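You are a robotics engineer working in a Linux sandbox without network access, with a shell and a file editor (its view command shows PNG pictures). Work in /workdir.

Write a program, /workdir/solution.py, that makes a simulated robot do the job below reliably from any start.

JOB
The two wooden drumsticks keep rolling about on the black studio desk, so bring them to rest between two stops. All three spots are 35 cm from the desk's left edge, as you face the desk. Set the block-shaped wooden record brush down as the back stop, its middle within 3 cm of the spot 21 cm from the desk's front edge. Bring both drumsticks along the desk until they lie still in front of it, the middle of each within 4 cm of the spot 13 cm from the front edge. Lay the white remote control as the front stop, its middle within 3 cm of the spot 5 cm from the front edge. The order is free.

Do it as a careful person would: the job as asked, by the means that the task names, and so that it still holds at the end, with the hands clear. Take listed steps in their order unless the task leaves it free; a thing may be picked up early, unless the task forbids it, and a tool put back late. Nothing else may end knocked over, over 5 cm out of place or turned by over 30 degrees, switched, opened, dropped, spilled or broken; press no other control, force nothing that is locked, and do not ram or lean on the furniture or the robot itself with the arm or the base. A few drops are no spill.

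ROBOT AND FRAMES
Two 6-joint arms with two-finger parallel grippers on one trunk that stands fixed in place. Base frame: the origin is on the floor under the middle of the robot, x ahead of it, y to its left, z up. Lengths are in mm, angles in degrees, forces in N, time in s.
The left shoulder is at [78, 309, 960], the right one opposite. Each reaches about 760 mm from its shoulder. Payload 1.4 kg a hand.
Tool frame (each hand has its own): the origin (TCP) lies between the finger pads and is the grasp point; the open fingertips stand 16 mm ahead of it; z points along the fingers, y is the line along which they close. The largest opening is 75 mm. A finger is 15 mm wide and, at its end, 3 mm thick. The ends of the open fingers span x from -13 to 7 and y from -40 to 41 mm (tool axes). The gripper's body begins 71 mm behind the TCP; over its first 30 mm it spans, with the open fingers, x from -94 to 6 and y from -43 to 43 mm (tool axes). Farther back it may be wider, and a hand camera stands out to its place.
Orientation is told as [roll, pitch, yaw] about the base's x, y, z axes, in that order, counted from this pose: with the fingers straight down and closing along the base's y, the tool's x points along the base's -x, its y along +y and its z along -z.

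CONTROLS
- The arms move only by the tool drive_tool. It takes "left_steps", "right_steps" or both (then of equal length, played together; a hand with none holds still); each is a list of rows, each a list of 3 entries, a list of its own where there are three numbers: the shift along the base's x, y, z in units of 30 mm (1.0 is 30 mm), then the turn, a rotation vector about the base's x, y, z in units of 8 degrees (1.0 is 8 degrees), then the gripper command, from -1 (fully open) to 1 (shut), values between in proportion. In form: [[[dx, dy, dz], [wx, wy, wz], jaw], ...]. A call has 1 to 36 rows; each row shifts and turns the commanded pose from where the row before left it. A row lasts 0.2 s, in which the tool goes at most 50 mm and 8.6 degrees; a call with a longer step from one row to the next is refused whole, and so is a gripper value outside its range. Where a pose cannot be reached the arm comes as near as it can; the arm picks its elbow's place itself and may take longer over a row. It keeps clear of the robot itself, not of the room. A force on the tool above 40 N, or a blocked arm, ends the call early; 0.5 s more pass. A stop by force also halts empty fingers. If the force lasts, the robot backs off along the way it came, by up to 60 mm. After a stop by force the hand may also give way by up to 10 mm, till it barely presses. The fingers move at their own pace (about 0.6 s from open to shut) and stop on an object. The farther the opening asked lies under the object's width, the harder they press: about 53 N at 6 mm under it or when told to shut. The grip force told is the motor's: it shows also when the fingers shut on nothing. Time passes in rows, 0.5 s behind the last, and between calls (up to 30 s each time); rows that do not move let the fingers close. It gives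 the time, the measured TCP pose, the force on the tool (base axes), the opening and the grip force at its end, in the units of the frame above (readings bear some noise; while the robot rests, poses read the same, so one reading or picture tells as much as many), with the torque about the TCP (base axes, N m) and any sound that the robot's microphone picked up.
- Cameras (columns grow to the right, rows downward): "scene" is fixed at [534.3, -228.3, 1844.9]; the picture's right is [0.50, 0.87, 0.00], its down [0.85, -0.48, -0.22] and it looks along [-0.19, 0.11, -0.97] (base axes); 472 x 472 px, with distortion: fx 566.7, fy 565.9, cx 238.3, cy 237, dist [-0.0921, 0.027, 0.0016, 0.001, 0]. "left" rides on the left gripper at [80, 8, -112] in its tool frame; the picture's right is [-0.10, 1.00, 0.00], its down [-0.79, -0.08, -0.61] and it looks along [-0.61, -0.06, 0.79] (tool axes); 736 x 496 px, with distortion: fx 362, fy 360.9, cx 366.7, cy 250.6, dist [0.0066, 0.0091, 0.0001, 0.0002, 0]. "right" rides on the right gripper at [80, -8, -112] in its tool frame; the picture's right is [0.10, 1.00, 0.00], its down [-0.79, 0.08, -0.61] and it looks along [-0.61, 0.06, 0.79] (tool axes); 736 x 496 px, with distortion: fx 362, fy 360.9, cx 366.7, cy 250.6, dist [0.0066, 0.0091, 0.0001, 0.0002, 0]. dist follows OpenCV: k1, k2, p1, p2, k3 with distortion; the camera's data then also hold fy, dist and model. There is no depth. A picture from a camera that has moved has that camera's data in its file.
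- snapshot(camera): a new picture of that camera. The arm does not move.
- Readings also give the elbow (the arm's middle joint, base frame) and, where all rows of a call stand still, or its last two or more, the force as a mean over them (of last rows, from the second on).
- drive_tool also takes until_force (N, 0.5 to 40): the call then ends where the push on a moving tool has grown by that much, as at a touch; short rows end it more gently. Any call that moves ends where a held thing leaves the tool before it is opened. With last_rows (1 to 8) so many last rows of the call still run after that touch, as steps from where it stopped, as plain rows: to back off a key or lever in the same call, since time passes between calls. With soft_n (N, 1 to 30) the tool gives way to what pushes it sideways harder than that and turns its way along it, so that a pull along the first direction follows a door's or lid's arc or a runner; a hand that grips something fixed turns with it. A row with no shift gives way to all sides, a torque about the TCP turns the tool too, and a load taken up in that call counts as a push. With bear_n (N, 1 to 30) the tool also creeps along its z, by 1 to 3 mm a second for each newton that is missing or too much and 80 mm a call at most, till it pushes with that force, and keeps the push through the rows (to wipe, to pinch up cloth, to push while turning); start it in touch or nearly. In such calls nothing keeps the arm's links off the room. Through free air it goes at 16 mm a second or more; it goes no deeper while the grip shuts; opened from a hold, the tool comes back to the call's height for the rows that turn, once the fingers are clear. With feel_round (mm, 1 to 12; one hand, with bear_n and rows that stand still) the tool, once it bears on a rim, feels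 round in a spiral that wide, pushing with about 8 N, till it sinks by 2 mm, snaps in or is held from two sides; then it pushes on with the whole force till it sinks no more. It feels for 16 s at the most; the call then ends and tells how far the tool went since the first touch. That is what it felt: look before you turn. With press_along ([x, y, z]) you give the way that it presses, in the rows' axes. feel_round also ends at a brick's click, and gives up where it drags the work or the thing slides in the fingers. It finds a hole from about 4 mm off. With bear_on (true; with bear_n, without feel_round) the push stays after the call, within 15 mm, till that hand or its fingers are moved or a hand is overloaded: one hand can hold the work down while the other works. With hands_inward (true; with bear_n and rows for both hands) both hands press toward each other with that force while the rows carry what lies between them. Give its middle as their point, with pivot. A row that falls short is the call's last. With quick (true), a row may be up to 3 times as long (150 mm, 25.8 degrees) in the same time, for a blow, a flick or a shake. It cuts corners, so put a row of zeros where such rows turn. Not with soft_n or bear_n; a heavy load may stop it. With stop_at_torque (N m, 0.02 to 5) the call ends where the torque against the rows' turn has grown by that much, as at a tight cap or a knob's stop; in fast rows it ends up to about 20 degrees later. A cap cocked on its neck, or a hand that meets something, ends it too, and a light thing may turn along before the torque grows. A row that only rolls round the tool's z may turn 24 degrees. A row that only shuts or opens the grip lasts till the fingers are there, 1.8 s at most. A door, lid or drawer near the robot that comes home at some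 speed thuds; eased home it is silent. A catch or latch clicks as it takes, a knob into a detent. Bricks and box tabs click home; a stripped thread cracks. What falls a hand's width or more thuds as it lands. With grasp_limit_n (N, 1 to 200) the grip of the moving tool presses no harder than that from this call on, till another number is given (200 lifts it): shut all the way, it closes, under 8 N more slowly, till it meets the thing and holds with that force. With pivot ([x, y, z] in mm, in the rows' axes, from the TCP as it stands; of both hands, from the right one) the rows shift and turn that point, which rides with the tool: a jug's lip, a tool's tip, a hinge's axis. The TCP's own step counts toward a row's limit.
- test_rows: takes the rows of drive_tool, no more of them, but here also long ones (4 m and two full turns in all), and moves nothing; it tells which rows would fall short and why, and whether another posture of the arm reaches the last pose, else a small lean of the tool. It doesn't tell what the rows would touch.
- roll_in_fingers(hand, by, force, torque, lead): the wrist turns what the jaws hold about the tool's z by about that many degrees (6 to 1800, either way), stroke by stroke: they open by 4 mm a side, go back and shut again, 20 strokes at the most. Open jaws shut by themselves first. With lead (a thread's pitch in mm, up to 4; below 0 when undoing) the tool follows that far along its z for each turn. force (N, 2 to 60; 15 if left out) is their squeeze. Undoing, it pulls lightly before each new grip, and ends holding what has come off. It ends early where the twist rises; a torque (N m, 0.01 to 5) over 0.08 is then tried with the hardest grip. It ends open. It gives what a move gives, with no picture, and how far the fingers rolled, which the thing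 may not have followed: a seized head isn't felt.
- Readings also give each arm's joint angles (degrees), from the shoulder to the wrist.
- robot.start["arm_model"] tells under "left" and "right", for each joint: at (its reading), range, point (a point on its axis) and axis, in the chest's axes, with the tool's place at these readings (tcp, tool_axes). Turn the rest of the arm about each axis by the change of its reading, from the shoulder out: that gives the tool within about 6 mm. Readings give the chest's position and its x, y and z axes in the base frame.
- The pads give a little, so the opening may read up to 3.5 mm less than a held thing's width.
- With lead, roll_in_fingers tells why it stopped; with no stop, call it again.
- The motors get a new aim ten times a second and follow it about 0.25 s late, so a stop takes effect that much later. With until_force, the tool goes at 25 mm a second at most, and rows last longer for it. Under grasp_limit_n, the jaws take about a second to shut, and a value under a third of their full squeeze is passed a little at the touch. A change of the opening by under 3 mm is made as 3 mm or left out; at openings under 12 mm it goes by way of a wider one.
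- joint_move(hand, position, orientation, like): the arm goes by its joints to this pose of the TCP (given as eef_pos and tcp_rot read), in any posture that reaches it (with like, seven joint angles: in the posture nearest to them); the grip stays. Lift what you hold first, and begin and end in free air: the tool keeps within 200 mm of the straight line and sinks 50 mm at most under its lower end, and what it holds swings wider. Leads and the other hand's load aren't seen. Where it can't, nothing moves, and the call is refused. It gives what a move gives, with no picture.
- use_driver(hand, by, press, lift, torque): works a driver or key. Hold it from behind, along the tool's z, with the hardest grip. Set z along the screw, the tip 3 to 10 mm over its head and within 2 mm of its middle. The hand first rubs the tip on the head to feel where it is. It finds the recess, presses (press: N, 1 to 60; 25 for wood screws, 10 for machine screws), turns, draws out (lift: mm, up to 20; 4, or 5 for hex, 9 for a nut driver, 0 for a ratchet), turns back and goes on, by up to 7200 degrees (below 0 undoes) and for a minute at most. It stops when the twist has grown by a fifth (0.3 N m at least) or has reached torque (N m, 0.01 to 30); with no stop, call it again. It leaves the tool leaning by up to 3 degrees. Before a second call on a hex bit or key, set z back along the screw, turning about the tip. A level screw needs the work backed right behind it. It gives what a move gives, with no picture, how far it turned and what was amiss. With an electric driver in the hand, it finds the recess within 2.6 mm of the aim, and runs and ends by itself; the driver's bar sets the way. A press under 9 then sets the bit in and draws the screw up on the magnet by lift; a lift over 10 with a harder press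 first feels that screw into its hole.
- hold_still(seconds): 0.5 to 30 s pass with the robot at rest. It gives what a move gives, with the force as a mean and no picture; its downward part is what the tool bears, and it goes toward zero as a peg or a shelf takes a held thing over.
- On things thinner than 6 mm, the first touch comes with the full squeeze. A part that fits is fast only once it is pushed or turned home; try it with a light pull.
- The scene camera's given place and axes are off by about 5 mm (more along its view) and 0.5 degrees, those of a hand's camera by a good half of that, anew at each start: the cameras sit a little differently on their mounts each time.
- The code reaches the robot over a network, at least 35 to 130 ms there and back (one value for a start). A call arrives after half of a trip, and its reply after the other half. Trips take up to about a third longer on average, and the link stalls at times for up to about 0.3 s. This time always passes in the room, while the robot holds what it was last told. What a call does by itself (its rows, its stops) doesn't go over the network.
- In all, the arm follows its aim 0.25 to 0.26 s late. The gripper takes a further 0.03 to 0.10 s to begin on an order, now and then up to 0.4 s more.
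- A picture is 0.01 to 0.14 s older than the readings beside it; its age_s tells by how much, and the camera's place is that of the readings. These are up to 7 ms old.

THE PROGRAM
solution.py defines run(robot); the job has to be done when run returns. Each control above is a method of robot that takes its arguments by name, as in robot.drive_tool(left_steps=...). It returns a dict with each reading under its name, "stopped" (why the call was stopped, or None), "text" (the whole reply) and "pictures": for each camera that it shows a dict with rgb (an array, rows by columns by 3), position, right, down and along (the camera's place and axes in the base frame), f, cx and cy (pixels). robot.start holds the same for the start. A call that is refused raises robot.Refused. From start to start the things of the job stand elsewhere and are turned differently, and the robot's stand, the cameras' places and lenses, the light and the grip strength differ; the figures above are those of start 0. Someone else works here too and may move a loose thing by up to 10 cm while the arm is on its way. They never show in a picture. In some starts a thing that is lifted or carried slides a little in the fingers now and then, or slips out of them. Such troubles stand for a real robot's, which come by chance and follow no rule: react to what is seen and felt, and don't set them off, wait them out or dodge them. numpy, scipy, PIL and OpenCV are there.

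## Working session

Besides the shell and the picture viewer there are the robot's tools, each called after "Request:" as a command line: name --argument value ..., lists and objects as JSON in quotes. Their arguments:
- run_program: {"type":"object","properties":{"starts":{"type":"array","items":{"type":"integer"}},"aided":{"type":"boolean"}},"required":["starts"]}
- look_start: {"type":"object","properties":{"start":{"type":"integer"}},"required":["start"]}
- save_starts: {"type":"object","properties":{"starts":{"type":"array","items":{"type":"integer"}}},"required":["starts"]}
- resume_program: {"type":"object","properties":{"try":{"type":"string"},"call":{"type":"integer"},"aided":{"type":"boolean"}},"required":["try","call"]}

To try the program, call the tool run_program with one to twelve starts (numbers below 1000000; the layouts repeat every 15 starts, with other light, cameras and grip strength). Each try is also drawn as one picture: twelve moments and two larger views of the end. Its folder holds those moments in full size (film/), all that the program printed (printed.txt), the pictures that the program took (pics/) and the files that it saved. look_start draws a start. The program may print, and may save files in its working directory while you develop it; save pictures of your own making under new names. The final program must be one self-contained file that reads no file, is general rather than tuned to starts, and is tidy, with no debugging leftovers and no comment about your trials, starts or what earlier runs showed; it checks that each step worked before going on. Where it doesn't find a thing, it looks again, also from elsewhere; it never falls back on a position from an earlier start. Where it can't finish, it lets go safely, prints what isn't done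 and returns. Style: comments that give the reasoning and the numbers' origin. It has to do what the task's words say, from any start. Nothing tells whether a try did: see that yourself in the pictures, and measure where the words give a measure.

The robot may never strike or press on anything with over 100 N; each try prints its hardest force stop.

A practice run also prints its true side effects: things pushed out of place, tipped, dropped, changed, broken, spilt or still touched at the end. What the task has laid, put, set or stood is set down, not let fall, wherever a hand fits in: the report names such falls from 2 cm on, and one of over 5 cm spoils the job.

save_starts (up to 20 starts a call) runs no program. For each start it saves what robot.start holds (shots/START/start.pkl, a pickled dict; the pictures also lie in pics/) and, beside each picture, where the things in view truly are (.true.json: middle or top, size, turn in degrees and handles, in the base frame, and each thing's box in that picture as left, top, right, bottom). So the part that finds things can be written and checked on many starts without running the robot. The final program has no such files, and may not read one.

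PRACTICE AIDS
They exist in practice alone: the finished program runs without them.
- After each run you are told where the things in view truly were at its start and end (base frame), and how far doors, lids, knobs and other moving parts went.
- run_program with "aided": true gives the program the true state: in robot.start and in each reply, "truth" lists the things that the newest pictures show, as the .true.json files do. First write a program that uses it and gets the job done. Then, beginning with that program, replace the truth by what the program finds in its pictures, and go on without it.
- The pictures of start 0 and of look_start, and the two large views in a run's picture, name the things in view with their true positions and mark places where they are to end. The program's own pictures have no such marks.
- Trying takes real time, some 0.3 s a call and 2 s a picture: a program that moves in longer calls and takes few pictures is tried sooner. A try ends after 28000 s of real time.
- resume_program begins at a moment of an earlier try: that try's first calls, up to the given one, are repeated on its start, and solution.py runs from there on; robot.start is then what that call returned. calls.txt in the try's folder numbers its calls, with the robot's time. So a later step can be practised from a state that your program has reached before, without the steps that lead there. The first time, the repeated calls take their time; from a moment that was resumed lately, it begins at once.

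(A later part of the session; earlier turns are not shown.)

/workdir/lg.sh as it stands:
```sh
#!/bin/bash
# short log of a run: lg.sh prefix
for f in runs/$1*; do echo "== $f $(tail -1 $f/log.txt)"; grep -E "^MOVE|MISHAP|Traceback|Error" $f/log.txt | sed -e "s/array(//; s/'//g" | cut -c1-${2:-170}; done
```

Request:
run_program --starts '[171,172,176,187,190,192]' --aided true

```text
start 171: the program ran to its end; ended at 191 s after 115 calls; force stops 0; side effects: none; picture: runs/013_start171/film.png
truly, at the start (base frame, mm): velvet brush middle [541.0, 71.0, 795.0], turned -90.0 degrees; studio desk top [490.0, -520.0, 780.0], turned -90.0 degrees; drumstick middle [440.0, -222.0, 787.0], turned 82.0 degrees; drumstick middle [385.0, -293.0, 787.0], turned -90.0 degrees; remote control middle [384.0, 149.0, 787.0], turned -160.0 degrees; music keyboard lowest d sharp key middle [415.0, -192.0, 649.0], turned to -0.0 degrees (shut 0.0, open 4.0); music keyboard lowest d key middle [376.0, -180.0, 643.0], turned to -0.0 degrees (shut 0.0, open 4.0); music keyboard lowest c sharp key middle [415.0, -169.0, 649.0], turned to -0.0 degrees (shut 0.0, open 4.0); music keyboard lowest e key middle [383.0, -205.0, 643.0], turned to -0.0 degrees (shut 0.0, open 4.0); music keyboard lowest f key middle [383.0, -226.0, 643.0], turned to -0.0 degrees (shut 0.0, open 4.0); music keyboard lowest c key middle [383.0, -155.0, 643.0], turned to -0.0 degrees (shut 0.0, open 4.0); music keyboard lowest f sharp key middle [415.0, -239.0, 649.0], turned to -0.0 degrees (shut 0.0, open 4.0); music keyboard lowest g key middle [376.0, -251.0, 643.0], turned to -0.0 degrees (shut 0.0, open 4.0); music keyboard lowest g sharp key middle [415.0, -263.0, 649.0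], turned to -0.0 degrees (shut 0.0, open 4.0); music keyboard mod wheel middle [390.0, -113.0, 644.0], turned to -0.0 degrees (shut -40.0, open 40.0); music keyboard lowest a key middle [376.0, -274.0, 643.0], turned to -0.0 degrees (shut 0.0, open 4.0)
truly, at the end (base frame, mm): velvet brush middle [556.0, -54.0, 795.0], turned -89.0 degrees; studio desk top [490.0, -520.0, 780.0], turned -90.0 degrees; drumstick middle [499.0, -56.0, 787.0], turned 91.0 degrees; drumstick middle [462.0, -60.0, 787.0], turned -89.0 degrees; remote control middle [396.0, -64.0, 787.0], turned 179.0 degrees; music keyboard low g key middle [376.0, -415.0, 643.0], turned to -0.0 degrees (shut 0.0, open 4.0); music keyboard low a key middle [376.0, -439.0, 643.0], turned to -0.0 degrees (shut 0.0, open 4.0); music keyboard low d key middle [376.0, -345.0, 643.0], turned to -0.0 degrees (shut 0.0, open 4.0); music keyboard low f key middle [383.0, -390.0, 643.0], turned to -0.0 degrees (shut 0.0, open 4.0); music keyboard low e key middle [383.0, -370.0, 643.0], turned to -0.0 degrees (shut 0.0, open 4.0); music keyboard low b key middle [383.0, -464.0, 643.0], turned to -0.0 degrees (shut 0.0, open 4.0); remote control pink key middle [384.0, -104.0, 794.0], slid to -0.0 (shut 0.0, open 1.0); music keyboard middle c key middle [383.0, -484.0, 643.0], turned to -0.0 degrees (shut 0.0, open 4.0); music keyboard low c key middle [383.0, -320.0, 643.0], turned to -0.0 degrees (shut 0.0, open 4.0); music keyboard middle d key middle [376.0, -509.0, 643.0], turned to -0.0 degrees (shut 0.0, open 4.0); remote control blue key middle [395.0, -104.0, 794.0], slid to -0.0 (shut 0.0, open 1.0)
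truly, parts that move: music keyboard lowest d sharp key turns from 0 (shut) to 4 (open) degrees: -0 at the start, -0 to -0 on the way, -0 at the end; music keyboard lowest d key turns from 0 (shut) to 4 (open) degrees: -0 at the start, -0 to -0 on the way, -0 at the end; music keyboard lowest c sharp key turns from 0 (shut) to 4 (open) degrees: -0 at the start, -0 to -0 on the way, -0 at the end; music keyboard lowest e key turns from 0 (shut) to 4 (open) degrees: -0 at the start, -0 to -0 on the way, -0 at the end; music keyboard lowest f key turns from 0 (shut) to 4 (open) degrees: -0 at the start, -0 to -0 on the way, -0 at the end; music keyboard lowest c key turns from 0 (shut) to 4 (open) degrees: -0 at the start, -0 to -0 on the way, -0 at the end; music keyboard lowest f sharp key turns from 0 (shut) to 4 (open) degrees: -0 at the start, -0 to -0 on the way, -0 at the end; music keyboard lowest g key turns from 0 (shut) to 4 (open) degrees: -0 at the start, -0 to -0 on the way, -0 at the end
Done: record brush 11 mm from its spot.
Done: drumstick 15 mm from its spot.
Done: drumstick 22 mm from its spot.
Done: remote control 9 mm from its spot.

start 172: the program ran to its end; ended at 208 s after 125 calls; force stops 0; side effects: none; picture: runs/013_start172/film.png
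truly, at the start (base frame, mm): velvet brush middle [555.0, 25.0, 795.0], turned -90.0 degrees; studio desk top [490.0, -570.0, 780.0], turned -90.0 degrees; drumstick middle [465.0, -325.0, 787.0], turned -92.0 degrees; drumstick middle [381.0, -292.0, 787.0], turned 91.0 degrees; remote control middle [384.0, 159.0, 787.0], turned -160.0 degrees; remote control brightness seven key middle [379.0, 172.0, 794.0], slid to -0.0 (shut 0.0, open 1.0); remote control brightness six key middle [390.0, 176.0, 794.0], slid to -0.0 (shut 0.0, open 1.0); remote control brightness eight key middle [368.0, 168.0, 794.0], slid to -0.0 (shut 0.0, open 1.0); music keyboard lowest c key middle [383.0, -205.0, 643.0], turned to -0.0 degrees (shut 0.0, open 4.0); music keyboard lowest c sharp key middle [415.0, -219.0, 649.0], turned to -0.0 degrees (shut 0.0, open 4.0); music keyboard lowest d key middle [376.0, -230.0, 643.0], turned to -0.0 degrees (shut 0.0, open 4.0); music keyboard lowest d sharp key middle [415.0, -242.0, 649.0], turned to -0.0 degrees (shut 0.0, open 4.0); music keyboard mod wheel middle [390.0, -163.0, 644.0], turned to -0.0 degrees (shut -40.0, open 40.0); remote control brightness four key middle [385.0, 155.0, 794.0], slid to -0.0 (shut 0.0, open 1.0); remote control brightness three key middle [396.0, 159.0, 794.0], slid to -0.0 (shut 0.0, open 1.0); remote control brightness five key middle [375.0, 151.0, 794.0], slid to -0.0 (shut 0.0, open 1.0)
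truly, at the end (base frame, mm): velvet brush middle [555.0, -102.0, 795.0], turned -89.0 degrees; studio desk top [490.0, -570.0, 780.0], turned -90.0 degrees; drumstick middle [496.0, -106.0, 787.0], turned -90.0 degrees; drumstick middle [455.0, -107.0, 787.0], turned 91.0 degrees; remote control middle [396.0, -118.0, 787.0], turned 180.0 degrees; remote control pink key middle [384.0, -158.0, 794.0], slid to -0.0 (shut 0.0, open 1.0); remote control blue key middle [396.0, -158.0, 794.0], slid to -0.0 (shut 0.0, open 1.0); remote control brightness two key middle [384.0, -140.0, 794.0], slid to -0.0 (shut 0.0, open 1.0); remote control teal key middle [407.0, -158.0, 794.0], slid to -0.0 (shut 0.0, open 1.0); remote control brightness one key middle [396.0, -140.0, 794.0], slid to -0.0 (shut 0.0, open 1.0); remote control brightness five key middle [385.0, -122.0, 794.0], slid to -0.0 (shut 0.0, open 1.0); remote control white key middle [407.0, -140.0, 794.0], slid to -0.0 (shut 0.0, open 1.0); music keyboard low d key middle [376.0, -395.0, 643.0], turned to -0.0 degrees (shut 0.0, open 4.0); remote control brightness four key middle [396.0, -122.0, 794.0], slid to -0.0 (shut 0.0, open 1.0); music keyboard low e key middle [383.0, -420.0, 643.0], turned to -0.0 degrees (shut 0.0, open 4.0); music keyboard low c key middle [383.0, -370.0, 643.0], turned to -0.0 degrees (shut 0.0, open 4.0)
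truly, parts that move: remote control brightness seven key slides from 0 (shut) to 1 (open) mm: -0 at the start, -0 to -0 on the way, -0 at the end; remote control brightness six key slides from 0 (shut) to 1 (open) mm: -0 at the start, -0 to -0 on the way, -0 at the end; remote control brightness eight key slides from 0 (shut) to 1 (open) mm: -0 at the start, -0 to -0 on the way, -0 at the end; music keyboard lowest c key turns from 0 (shut) to 4 (open) degrees: -0 at the start, -0 to -0 on the way, -0 at the end; music keyboard lowest c sharp key turns from 0 (shut) to 4 (open) degrees: -0 at the start, -0 to -0 on the way, -0 at the end; music keyboard lowest d key turns from 0 (shut) to 4 (open) degrees: -0 at the start, -0 to -0 on the way, -0 at the end; music keyboard lowest d sharp key turns from 0 (shut) to 4 (open) degrees: -0 at the start, -0 to -0 on the way, -0 at the end; music keyboard mod wheel turns from -40 (shut) to 40 (open) degrees: -0 at the start, -0 to -0 on the way, -0 at the end
Done: record brush 12 mm from its spot.
Done: drumstick 12 mm from its spot.
Done: drumstick 29 mm from its spot.
Done: remote control 14 mm from its spot.

start 176: the program ran to its end; ended at 208 s after 124 calls; force stops 0; side effects: none; picture: runs/013_start176/film.png
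truly, at the start (base frame, mm): velvet brush middle [513.0, 72.0, 795.0], turned -90.0 degrees; studio desk top [490.0, -520.0, 780.0], turned -90.0 degrees; drumstick middle [430.0, -293.0, 787.0], turned -90.0 degrees; drumstick middle [366.0, -239.0, 787.0], turned 93.0 degrees; remote control middle [378.0, 178.0, 787.0], turned -160.0 degrees; remote control brightness seven key middle [373.0, 191.0, 794.0], slid to -0.0 (shut 0.0, open 1.0); remote control brightness six key middle [384.0, 195.0, 794.0], slid to -0.0 (shut 0.0, open 1.0); remote control brightness eight key middle [362.0, 187.0, 794.0], slid to -0.0 (shut 0.0, open 1.0); computer keyboard sleep key middle [623.0, -337.0, 792.0], slid to -0.0 (shut 0.0, open 2.0); music keyboard lowest g sharp key middle [415.0, -263.0, 649.0], turned to -0.0 degrees (shut 0.0, open 4.0); music keyboard lowest f sharp key middle [415.0, -239.0, 649.0], turned to -0.0 degrees (shut 0.0, open 4.0); music keyboard lowest a sharp key middle [415.0, -286.0, 649.0], turned to -0.0 degrees (shut 0.0, open 4.0); remote control brightness four key middle [379.0, 174.0, 794.0], slid to -0.0 (shut 0.0, open 1.0); remote control brightness three key middle [390.0, 178.0, 794.0], slid to -0.0 (shut 0.0, open 1.0); remote control brightness five key middle [369.0, 170.0, 794.0], slid to -0.0 (shut 0.0, open 1.0); music keyboard lowest g key middle [376.0, -251.0, 643.0], turned to -0.0 degrees (shut 0.0, open 4.0)
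truly, at the end (base frame, mm): velvet brush middle [548.0, -54.0, 795.0], turned -88.0 degrees; studio desk top [490.0, -520.0, 780.0], turned -90.0 degrees; drumstick middle [484.0, -47.0, 787.0], turned -90.0 degrees; drumstick middle [451.0, -52.0, 787.0], turned 90.0 degrees; remote control middle [393.0, -59.0, 787.0], turned 179.0 degrees; music keyboard low g key middle [376.0, -415.0, 643.0], turned to -0.0 degrees (shut 0.0, open 4.0); music keyboard low a key middle [376.0, -439.0, 643.0], turned to -0.0 degrees (shut 0.0, open 4.0); music keyboard low d key middle [376.0, -345.0, 643.0], turned to -0.0 degrees (shut 0.0, open 4.0); music keyboard low f key middle [383.0, -390.0, 643.0], turned to -0.0 degrees (shut 0.0, open 4.0); music keyboard low e key middle [383.0, -370.0, 643.0], turned to -0.0 degrees (shut 0.0, open 4.0); music keyboard low b key middle [383.0, -464.0, 643.0], turned to -0.0 degrees (shut 0.0, open 4.0); music keyboard middle c key middle [383.0, -484.0, 643.0], turned to -0.0 degrees (shut 0.0, open 4.0); music keyboard low c key middle [383.0, -320.0, 643.0], turned to -0.0 degrees (shut 0.0, open 4.0); remote control pink key middle [381.0, -99.0, 794.0], slid to -0.0 (shut 0.0, open 1.0); music keyboard middle d key middle [376.0, -509.0, 643.0], turned to -0.0 degrees (shut 0.0, open 4.0); music keyboard low f sharp key middle [415.0, -404.0, 649.0], turned to -0.0 degrees (shut 0.0, open 4.0)
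truly, parts that move: remote control brightness seven key slides from 0 (shut) to 1 (open) mm: -0 at the start, -0 to -0 on the way, -0 at the end; remote control brightness six key slides from 0 (shut) to 1 (open) mm: -0 at the start, -0 to -0 on the way, -0 at the end; remote control brightness eight key slides from 0 (shut) to 1 (open) mm: -0 at the start, -0 to -0 on the way, -0 at the end; computer keyboard sleep key slides from 0 (shut) to 2 (open) mm: -0 at the start, -0 to -0 on the way, -0 at the end; music keyboard lowest g sharp key turns from 0 (shut) to 4 (open) degrees: -0 at the start, -0 to -0 on the way, -0 at the end; music keyboard lowest f sharp key turns from 0 (shut) to 4 (open) degrees: -0 at the start, -0 to -0 on the way, -0 at the end; music keyboard lowest a sharp key turns from 0 (shut) to 4 (open) degrees: -0 at the start, -0 to -0 on the way, -0 at the end; remote control brightness four key slides from 0 (shut) to 1 (open) mm: -0 at the start, -0 to -0 on the way, -0 at the end
Done: record brush 18 mm from its spot.
Done: drumstick 8 mm from its spot.
Done: drumstick 33 mm from its spot.
Done: remote control 11 mm from its spot.

start 187: the program ran to its end; ended at 238 s after 155 calls; force stops 0; side effects: none; picture: runs/013_start187/film.png
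truly, at the start (base frame, mm): velvet brush middle [555.0, 25.0, 795.0], turned -90.0 degrees; studio desk top [490.0, -570.0, 780.0], turned -90.0 degrees; drumstick middle [465.0, -325.0, 787.0], turned -92.0 degrees; drumstick middle [381.0, -292.0, 787.0], turned 91.0 degrees; remote control middle [384.0, 159.0, 787.0], turned -160.0 degrees; remote control brightness seven key middle [379.0, 172.0, 794.0], slid to -0.0 (shut 0.0, open 1.0); remote control brightness six key middle [390.0, 176.0, 794.0], slid to -0.0 (shut 0.0, open 1.0); remote control brightness eight key middle [368.0, 168.0, 794.0], slid to -0.0 (shut 0.0, open 1.0); remote control brightness four key middle [385.0, 155.0, 794.0], slid to -0.0 (shut 0.0, open 1.0); remote control brightness three key middle [396.0, 159.0, 794.0], slid to -0.0 (shut 0.0, open 1.0); remote control brightness five key middle [375.0, 151.0, 794.0], slid to -0.0 (shut 0.0, open 1.0); remote control brightness one key middle [392.0, 138.0, 794.0], slid to -0.0 (shut 0.0, open 1.0); remote control white key middle [402.0, 142.0, 794.0], slid to -0.0 (shut 0.0, open 1.0); remote control brightness two key middle [381.0, 134.0, 794.0], slid to -0.0 (shut 0.0, open 1.0); remote control blue key middle [398.0, 121.0, 794.0], slid to -0.0 (shut 0.0, open 1.0); remote control teal key middle [409.0, 125.0, 794.0], slid to -0.0 (shut 0.0, open 1.0)
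truly, at the end (base frame, mm): velvet brush middle [563.0, -97.0, 795.0], turned -91.0 degrees; studio desk top [490.0, -570.0, 780.0], turned -90.0 degrees; drumstick middle [501.0, -102.0, 787.0], turned -90.0 degrees; drumstick middle [464.0, -104.0, 787.0], turned 90.0 degrees; remote control middle [400.0, -106.0, 787.0], turned 180.0 degrees; remote control pink key middle [389.0, -146.0, 794.0], slid to -0.0 (shut 0.0, open 1.0); remote control blue key middle [400.0, -146.0, 794.0], slid to -0.0 (shut 0.0, open 1.0); remote control brightness two key middle [389.0, -128.0, 794.0], slid to -0.0 (shut 0.0, open 1.0); remote control teal key middle [412.0, -146.0, 794.0], slid to -0.0 (shut 0.0, open 1.0); music keyboard low d key middle [376.0, -395.0, 643.0], turned to -0.0 degrees (shut 0.0, open 4.0); remote control brightness one key middle [400.0, -128.0, 794.0], slid to -0.0 (shut 0.0, open 1.0); music keyboard low e key middle [383.0, -420.0, 643.0], turned to -0.0 degrees (shut 0.0, open 4.0); music keyboard low g key middle [376.0, -465.0, 643.0], turned to -0.0 degrees (shut 0.0, open 4.0); music keyboard low c key middle [383.0, -370.0, 643.0], turned to -0.0 degrees (shut 0.0, open 4.0); music keyboard low f key middle [383.0, -440.0, 643.0], turned to -0.0 degrees (shut 0.0, open 4.0); music keyboard lowest a key middle [376.0, -324.0, 643.0], turned to -0.0 degrees (shut 0.0, open 4.0)
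truly, parts that move: remote control brightness seven key slides from 0 (shut) to 1 (open) mm: -0 at the start, -0 to -0 on the way, -0 at the end; remote control brightness six key slides from 0 (shut) to 1 (open) mm: -0 at the start, -0 to -0 on the way, -0 at the end; remote control brightness eight key slides from 0 (shut) to 1 (open) mm: -0 at the start, -0 to -0 on the way, -0 at the end; remote control brightness four key slides from 0 (shut) to 1 (open) mm: -0 at the start, -0 to -0 on the way, -0 at the end; remote control brightness three key slides from 0 (shut) to 1 (open) mm: -0 at the start, -0 to -0 on the way, -0 at the end; remote control brightness five key slides from 0 (shut) to 1 (open) mm: -0 at the start, -0 to -0 on the way, -0 at the end; remote control brightness one key slides from 0 (shut) to 1 (open) mm: -0 at the start, -0 to -0 on the way, -0 at the end; remote control white key slides from 0 (shut) to 1 (open) mm: -0 at the start, -0 to -0 on the way, -0 at the end
Done: record brush 6 mm from its spot.
Done: drumstick 17 mm from its spot.
Done: drumstick 20 mm from its spot.
Done: remote control 5 mm from its spot.

start 190: the program ran to its end; ended at 286 s after 172 calls; force stops 0; side effects: none; picture: runs/013_start190/film.png
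truly, at the start (base frame, mm): velvet brush middle [373.0, -40.0, 795.0], turned -90.0 degrees; studio desk top [490.0, -570.0, 780.0], turned -90.0 degrees; drumstick middle [430.0, -343.0, 787.0], turned -90.0 degrees; drumstick middle [383.0, -336.0, 787.0], turned -95.0 degrees; remote control middle [417.0, 120.0, 787.0], turned -160.0 degrees; remote control brightness eight key middle [401.0, 129.0, 794.0], slid to -0.0 (shut 0.0, open 1.0); remote control brightness seven key middle [412.0, 133.0, 794.0], slid to -0.0 (shut 0.0, open 1.0); remote control brightness six key middle [423.0, 137.0, 794.0], slid to -0.0 (shut 0.0, open 1.0); remote control brightness five key middle [408.0, 112.0, 794.0], slid to -0.0 (shut 0.0, open 1.0); remote control brightness four key middle [418.0, 116.0, 794.0], slid to -0.0 (shut 0.0, open 1.0); remote control brightness three key middle [429.0, 120.0, 794.0], slid to -0.0 (shut 0.0, open 1.0); remote control brightness two key middle [414.0, 95.0, 794.0], slid to -0.0 (shut 0.0, open 1.0); remote control brightness one key middle [425.0, 99.0, 794.0], slid to -0.0 (shut 0.0, open 1.0); remote control white key middle [435.0, 103.0, 794.0], slid to -0.0 (shut 0.0, open 1.0); notebook cover middle [550.0, 175.0, 791.0], turned to -0.0 degrees (shut 0.0, open 180.0); notebook middle [550.0, 175.0, 785.0], turned -84.0 degrees
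truly, at the end (base frame, mm): velvet brush middle [558.0, -101.0, 795.0], turned -87.0 degrees; studio desk top [490.0, -570.0, 780.0], turned -90.0 degrees; drumstick middle [497.0, -105.0, 787.0], turned -90.0 degrees; drumstick middle [463.0, -106.0, 787.0], turned -89.0 degrees; remote control middle [398.0, -103.0, 787.0], turned -179.0 degrees; remote control pink key middle [387.0, -143.0, 794.0], slid to -0.0 (shut 0.0, open 1.0); remote control blue key middle [398.0, -143.0, 794.0], slid to -0.0 (shut 0.0, open 1.0); remote control brightness two key middle [387.0, -125.0, 794.0], slid to -0.0 (shut 0.0, open 1.0); remote control teal key middle [410.0, -143.0, 794.0], slid to -0.0 (shut 0.0, open 1.0); music keyboard low d key middle [376.0, -395.0, 643.0], turned to -0.0 degrees (shut 0.0, open 4.0); remote control brightness one key middle [398.0, -125.0, 794.0], slid to -0.0 (shut 0.0, open 1.0); music keyboard low e key middle [383.0, -420.0, 643.0], turned to -0.0 degrees (shut 0.0, open 4.0); music keyboard low c key middle [383.0, -370.0, 643.0], turned to -0.0 degrees (shut 0.0, open 4.0); music keyboard low g key middle [376.0, -465.0, 643.0], turned to -0.0 degrees (shut 0.0, open 4.0); music keyboard low f key middle [383.0, -440.0, 643.0], turned to -0.0 degrees (shut 0.0, open 4.0); remote control brightness five key middle [386.0, -107.0, 794.0], slid to -0.0 (shut 0.0, open 1.0)
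truly, parts that move: remote control brightness eight key slides from 0 (shut) to 1 (open) mm: -0 at the start, -0 to -0 on the way, -0 at the end; remote control brightness seven key slides from 0 (shut) to 1 (open) mm: -0 at the start, -0 to -0 on the way, -0 at the end; remote control brightness six key slides from 0 (shut) to 1 (open) mm: -0 at the start, -0 to -0 on the way, -0 at the end; remote control brightness five key slides from 0 (shut) to 1 (open) mm: -0 at the start, -0 to -0 on the way, -0 at the end; remote control brightness four key slides from 0 (shut) to 1 (open) mm: -0 at the start, -0 to -0 on the way, -0 at the end; remote control brightness three key slides from 0 (shut) to 1 (open) mm: -0 at the start, -0 to -0 on the way, -0 at the end; remote control brightness two key slides from 0 (shut) to 1 (open) mm: -0 at the start, -0 to -0 on the way, -0 at the end; remote control brightness one key slides from 0 (shut) to 1 (open) mm: -0 at the start, -0 to -0 on the way, -0 at the end
Done: record brush 8 mm from its spot.
Done: drumstick 14 mm from its spot.
Done: drumstick 20 mm from its spot.
Done: remote control 7 mm from its spot.

start 192: the program ran to its end; ended at 383 s after 211 calls; force stops 2, the hardest at 40 N; side effects: none; picture: runs/013_start192/film.png
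truly, at the start (base frame, mm): velvet brush middle [532.0, -41.0, 795.0], turned -90.0 degrees; studio desk top [490.0, -570.0, 780.0], turned -90.0 degrees; drumstick middle [446.0, -315.0, 787.0], turned 83.0 degrees; drumstick middle [385.0, -343.0, 787.0], turned -90.0 degrees; remote control middle [389.0, 139.0, 787.0], turned -160.0 degrees; remote control brightness two key middle [386.0, 114.0, 794.0], slid to -0.0 (shut 0.0, open 1.0); remote control pink key middle [392.0, 97.0, 794.0], slid to -0.0 (shut 0.0, open 1.0); remote control brightness five key middle [380.0, 131.0, 794.0], slid to -0.0 (shut 0.0, open 1.0); remote control brightness eight key middle [373.0, 148.0, 794.0], slid to -0.0 (shut 0.0, open 1.0); remote control brightness one key middle [397.0, 118.0, 794.0], slid to -0.0 (shut 0.0, open 1.0); remote control blue key middle [403.0, 101.0, 794.0], slid to -0.0 (shut 0.0, open 1.0); remote control brightness four key middle [390.0, 135.0, 794.0], slid to -0.0 (shut 0.0, open 1.0); remote control brightness seven key middle [384.0, 152.0, 794.0], slid to -0.0 (shut 0.0, open 1.0); remote control white key middle [407.0, 122.0, 794.0], slid to -0.0 (shut 0.0, open 1.0); remote control teal key middle [414.0, 105.0, 794.0], slid to -0.0 (shut 0.0, open 1.0); remote control brightness three key middle [401.0, 139.0, 794.0], slid to -0.0 (shut 0.0, open 1.0)
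truly, at the end (base frame, mm): velvet brush middle [558.0, -96.0, 795.0], turned -94.0 degrees; studio desk top [490.0, -570.0, 780.0], turned -90.0 degrees; drumstick middle [496.0, -113.0, 787.0], turned 90.0 degrees; drumstick middle [462.0, -120.0, 787.0], turned -90.0 degrees; remote control middle [393.0, -103.0, 787.0], turned -179.0 degrees; remote control pink key middle [382.0, -143.0, 794.0], slid to -0.0 (shut 0.0, open 1.0); remote control blue key middle [394.0, -143.0, 794.0], slid to -0.0 (shut 0.0, open 1.0); remote control brightness two key middle [382.0, -125.0, 794.0], slid to -0.0 (shut 0.0, open 1.0); remote control teal key middle [405.0, -143.0, 794.0], slid to -0.0 (shut 0.0, open 1.0); remote control brightness one key middle [394.0, -125.0, 794.0], slid to -0.0 (shut 0.0, open 1.0); remote control brightness five key middle [382.0, -107.0, 794.0], slid to -0.0 (shut 0.0, open 1.0); remote control white key middle [405.0, -125.0, 794.0], slid to -0.0 (shut 0.0, open 1.0); remote control brightness four key middle [394.0, -107.0, 794.0], slid to -0.0 (shut 0.0, open 1.0); music keyboard low d key middle [376.0, -395.0, 643.0], turned to -0.0 degrees (shut 0.0, open 4.0); music keyboard low c key middle [383.0, -370.0, 643.0], turned to -0.0 degrees (shut 0.0, open 4.0); remote control brightness eight key middle [382.0, -89.0, 794.0], slid to -0.0 (shut 0.0, open 1.0)
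truly, parts that move: remote control brightness two key slides from 0 (shut) to 1 (open) mm: -0 at the start, -0 to -0 on the way, -0 at the end; remote control pink key slides from 0 (shut) to 1 (open) mm: -0 at the start, -0 to -0 on the way, -0 at the end; remote control brightness five key slides from 0 (shut) to 1 (open) mm: -0 at the start, -0 to -0 on the way, -0 at the end; remote control brightness eight key slides from 0 (shut) to 1 (open) mm: -0 at the start, -0 to -0 on the way, -0 at the end; remote control brightness one key slides from 0 (shut) to 1 (open) mm: -0 at the start, -0 to -0 on the way, -0 at the end; remote control blue key slides from 0 (shut) to 1 (open) mm: -0 at the start, -0 to -0 on the way, -0 at the end; remote control brightness four key slides from 0 (shut) to 1 (open) mm: -0 at the start, -0 to -0 on the way, -0 at the end; remote control brightness seven key slides from 0 (shut) to 1 (open) mm: -0 at the start, -0 to -0 on the way, -0 at the end
Moving the record brush: the record brush is no longer where it was seen; looking again.
Moving the record brush: the record brush is no longer where it was seen; looking again.
Moving the record brush: the record brush is no longer where it was seen; looking again.
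Moving the record brush: the right arm was stopped: stopped in row 1 (right hand): the force on the tool passed its limit at 40 N (the readings are from after the stop); the commanded pose is now the measured one; looking again.
Moving the record brush: the hand's camera does not find the record brush where it was; looking again.
Moving the record brush: the record brush is no longer where it was seen; looking again.
Moving the record brush: a finger has come down on something; looking again.
Moving the record brush: a finger has come down on something; looking again.
Moving the remote control: the left arm was stopped: stopped in row 8 (left hand): the held thing left the tool; the commanded pose is now the measured one; looking again.
Done: record brush 13 mm from its spot.
Done: drumstick 14 mm from its spot.
Done: drumstick 23 mm from its spot.
Done: remote control 12 mm from its spot.
```

```bash
cd /workdir && ./lg.sh 013_start192 220; grep -n -E "SURVEY|CLOSE|STOP|touch" runs/013_start192/log.txt | cut -c1-230 | head -70
```

```text
== runs/013_start192 END calls 211 pics 58 real 316
MOVE (record brush, [ -1.,   0., -24.,   0.,   0.]), [(525.9,-41.9,89.5), (553.1,-110.1,90.0)], 0.0, None)
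MOVE (record brush, [  -1., -180.,   24.,    0.,   -7.]), [(571.8,-10.1,94.6), (553.1,-110.1,90.0)], 0.0, None)
MOVE (record brush, [  -1., -180.,   20.,  -10.,   -7.]), [(571.6,-10.2,94.3), (553.1,-110.1,90.0)], 0.0, None)
MOVE (record brush, [  -1., -180.,   20.,  -20.,   -7.]), [(571.6,-10.0,94.7), (553.1,-110.1,90.0)], 0.0, None)
  MISHAP in drive the right arm was stopped: stopped in row 1 (right hand): the force on the tool passed its limit at 40 N (the readings are from after the stop); the commanded pose is now the measured one
  MISHAP in drive the right arm was stopped: stopped in row 5 (right hand): the force on the tool passed its limit at 40 N (the readings are from after the stop); the commanded pose is now the measured one
MOVE (record brush, [ -1.,   0., -32., -20.,   0.]), [(555.8,-4.4,82.6), (553.1,-110.1,90.0)], 0.0, None)
  MISHAP in look_closely the hands camera does not find the record brush where it was
MOVE (record brush, [ -1.,   0., -32., -20.,   0.]), [(555.8,-4.5,82.8), (553.1,-110.1,90.0)], 0.0, None)
MOVE (record brush, [ -1.,   0., -32.,   0.,  -7.]), [(555.6,-4.5,82.9), (553.1,-110.1,90.0)], 0.0, None)
MOVE (record brush, [ -1.,   0., -28., -10.,  -7.]), [(555.7,-4.7,82.8), (553.1,-110.1,90.0)], 0.0, None)
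MOVE (record brush, [ -1.,   0., -28., -20.,  -7.]), [(555.7,-4.6,82.7), (553.1,-110.1,90.0)], 0.0, None)
MOVE (drumstick, [ -1.,   0., -12.,   0.,   0.]), [(439.6,-317.6,82.3), (439.6,-267.6,82.3), (490.1,-267.6,90.0), (490.1,-110.1,90.0)], 0.0, None)
MOVE (drumstick, [-1.,  0., -4.,  0.,  0.]), [(378.4,-342.3,89.7), (378.4,-342.3,89.7), (456.1,-342.3,90.0), (456.1,-110.2,90.0)], 0.0, None)
MOVE (remote control, [   1., -180.,  -24.,    0.,    0.]), [(385.3,137.3,109.4), (393.1,-110.2,90.0)], 0.0, None)
  MISHAP in drive the left arm was stopped: stopped in row 8 (left hand): the held thing left the tool; the commanded pose is now the measured one
MOVE (remote control, [ -1.,   0., -12.,   0.,   0.]), [(382.3,7.9,100.1), (393.1,-110.2,90.0)], 0.0, None)
MOVE None
11:SURVEY (359.1,239.8,0.0) reco(537.1,-41.7,89.7) drum(450.8,-317.1,82.3) drum(389.5,-342.9,89.6) remo(396.4,137.3,109.3)
15:  CLOSE (-1.0,10.2,1.7)
20:  CLOSE (-0.6,1.8,0.1)
29:SURVEY (359.1,239.8,0.0) reco(537.1,-42.1,89.7) drum(450.8,-317.1,82.3) drum(389.5,-342.9,89.6) remo(396.4,137.4,109.4)
37:SURVEY (348.0,239.8,0.0) reco(525.9,-41.9,89.5) drum(439.7,-317.6,82.3) drum(378.4,-342.8,89.7) remo(385.1,137.4,109.5)
42:  CLOSE (45.8,-55.0,10.3)
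52:SURVEY (348.0,239.8,0.0) reco(571.8,-10.1,94.6) drum(439.7,-317.6,82.3) drum(378.4,-342.8,89.7) remo(385.3,137.4,109.4)
57:  CLOSE (45.6,-29.8,-2.6)
66:SURVEY (348.0,239.8,0.0) reco(571.6,-10.2,94.3) drum(439.7,-317.6,82.3) drum(378.4,-342.8,89.7) remo(385.1,137.2,109.4)
71:  CLOSE (37.5,-26.1,-3.6)
80:SURVEY (348.0,239.8,0.0) reco(571.6,-10.0,94.7) drum(439.7,-317.6,82.3) drum(378.4,-342.3,89.7) remo(385.1,137.6,109.5)
85:  CLOSE (32.5,-24.2,-3.4)
90:  CLOSE (30.0,-6.0,1.7)
91:  STOP t: 76.8
110:  STOP t: 78.2
137:SURVEY (348.0,239.8,0.0) reco(555.8,-4.4,82.6) drum(439.6,-317.6,82.3) drum(378.4,-342.8,89.7) remo(385.1,137.5,109.5)
152:SURVEY (348.0,239.8,0.0) reco(555.8,-4.5,82.8) drum(439.6,-317.6,82.3) drum(378.4,-342.3,89.7) remo(385.2,137.5,109.5)
157:  CLOSE (38.7,-18.0,-2.2)
167:SURVEY (348.0,239.8,0.0) reco(555.6,-4.5,82.9) drum(439.6,-317.6,82.3) drum(378.4,-342.3,89.7) remo(385.2,137.6,109.4)
172:  CLOSE (8.2,-4.2,-1.6)
176:  CLOSE (-0.0,2.1,-1.6)
183:  touch 15.0
192:SURVEY (348.0,239.8,0.0) reco(555.7,-4.7,82.8) drum(439.6,-317.6,82.3) drum(378.4,-342.8,89.7) remo(385.3,137.7,109.4)
197:  CLOSE (9.5,-6.3,-1.4)
202:  CLOSE (-0.1,3.6,-0.6)
212:  touch 17.4
222:SURVEY (348.0,239.8,0.0) reco(555.7,-4.6,82.7) drum(439.6,-317.6,82.3) drum(378.4,-342.8,89.7) remo(385.2,137.3,109.4)
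227:  CLOSE (15.0,-5.8,-1.5)
232:  CLOSE (-0.1,2.0,-1.2)
241:  touch 8.9
262:  touch 6.4
273:SURVEY (348.0,239.8,0.0) reco(551.8,-98.3,85.9) drum(439.6,-317.6,82.3) drum(378.4,-342.3,89.7) remo(385.2,137.4,109.3)
279:  CLOSE (-0.2,-8.5,-1.5)
284:  CLOSE (0.0,3.1,-0.4)
289:  touch 5.9
327:  touch 5.7
338:SURVEY (348.0,239.8,0.0) reco(551.7,-98.5,86.1) drum(490.9,-115.3,89.5) drum(378.4,-342.3,89.7) remo(385.1,137.5,109.3)
343:  CLOSE (-0.3,-9.3,-1.7)
349:  CLOSE (0.0,4.4,-0.4)
355:  touch 5.1
395:  touch 6.0
406:SURVEY (348.0,239.8,0.0) reco(551.6,-98.6,85.6) drum(491.0,-115.3,89.5) drum(456.9,-119.5,89.8) remo(385.3,137.3,109.4)
411:  CLOSE (-9.4,-2.6,1.5)
416:  CLOSE (-6.0,2.0,0.0)
422:  touch 4.1
437:  STOP t: 325.4
467:SURVEY (348.0,239.8,0.0) reco(551.6,-98.4,86.0) drum(491.0,-115.3,89.5) drum(456.9,-119.5,89.8) remo(382.3,7.9,100.1)
472:  CLOSE (21.8,-4.3,-1.7)
476:  CLOSE (12.8,3.9,0.2)
484:  touch 6.5
509:  touch 1.8
519:SURVEY (348.0,239.8,0.0) reco(551.7,-98.4,85.8) drum(491.0,-115.3,89.5) drum(456.9,-119.0,89.8) remo(388.0,-104.6,90.3)
528:SURVEY (348.0,239.8,0.0) reco(551.7,-98.4,86.0) drum(491.0,-115.3,89.5) drum(456.9,-119.0,89.8) remo(388.1,-104.3,90.3)
```

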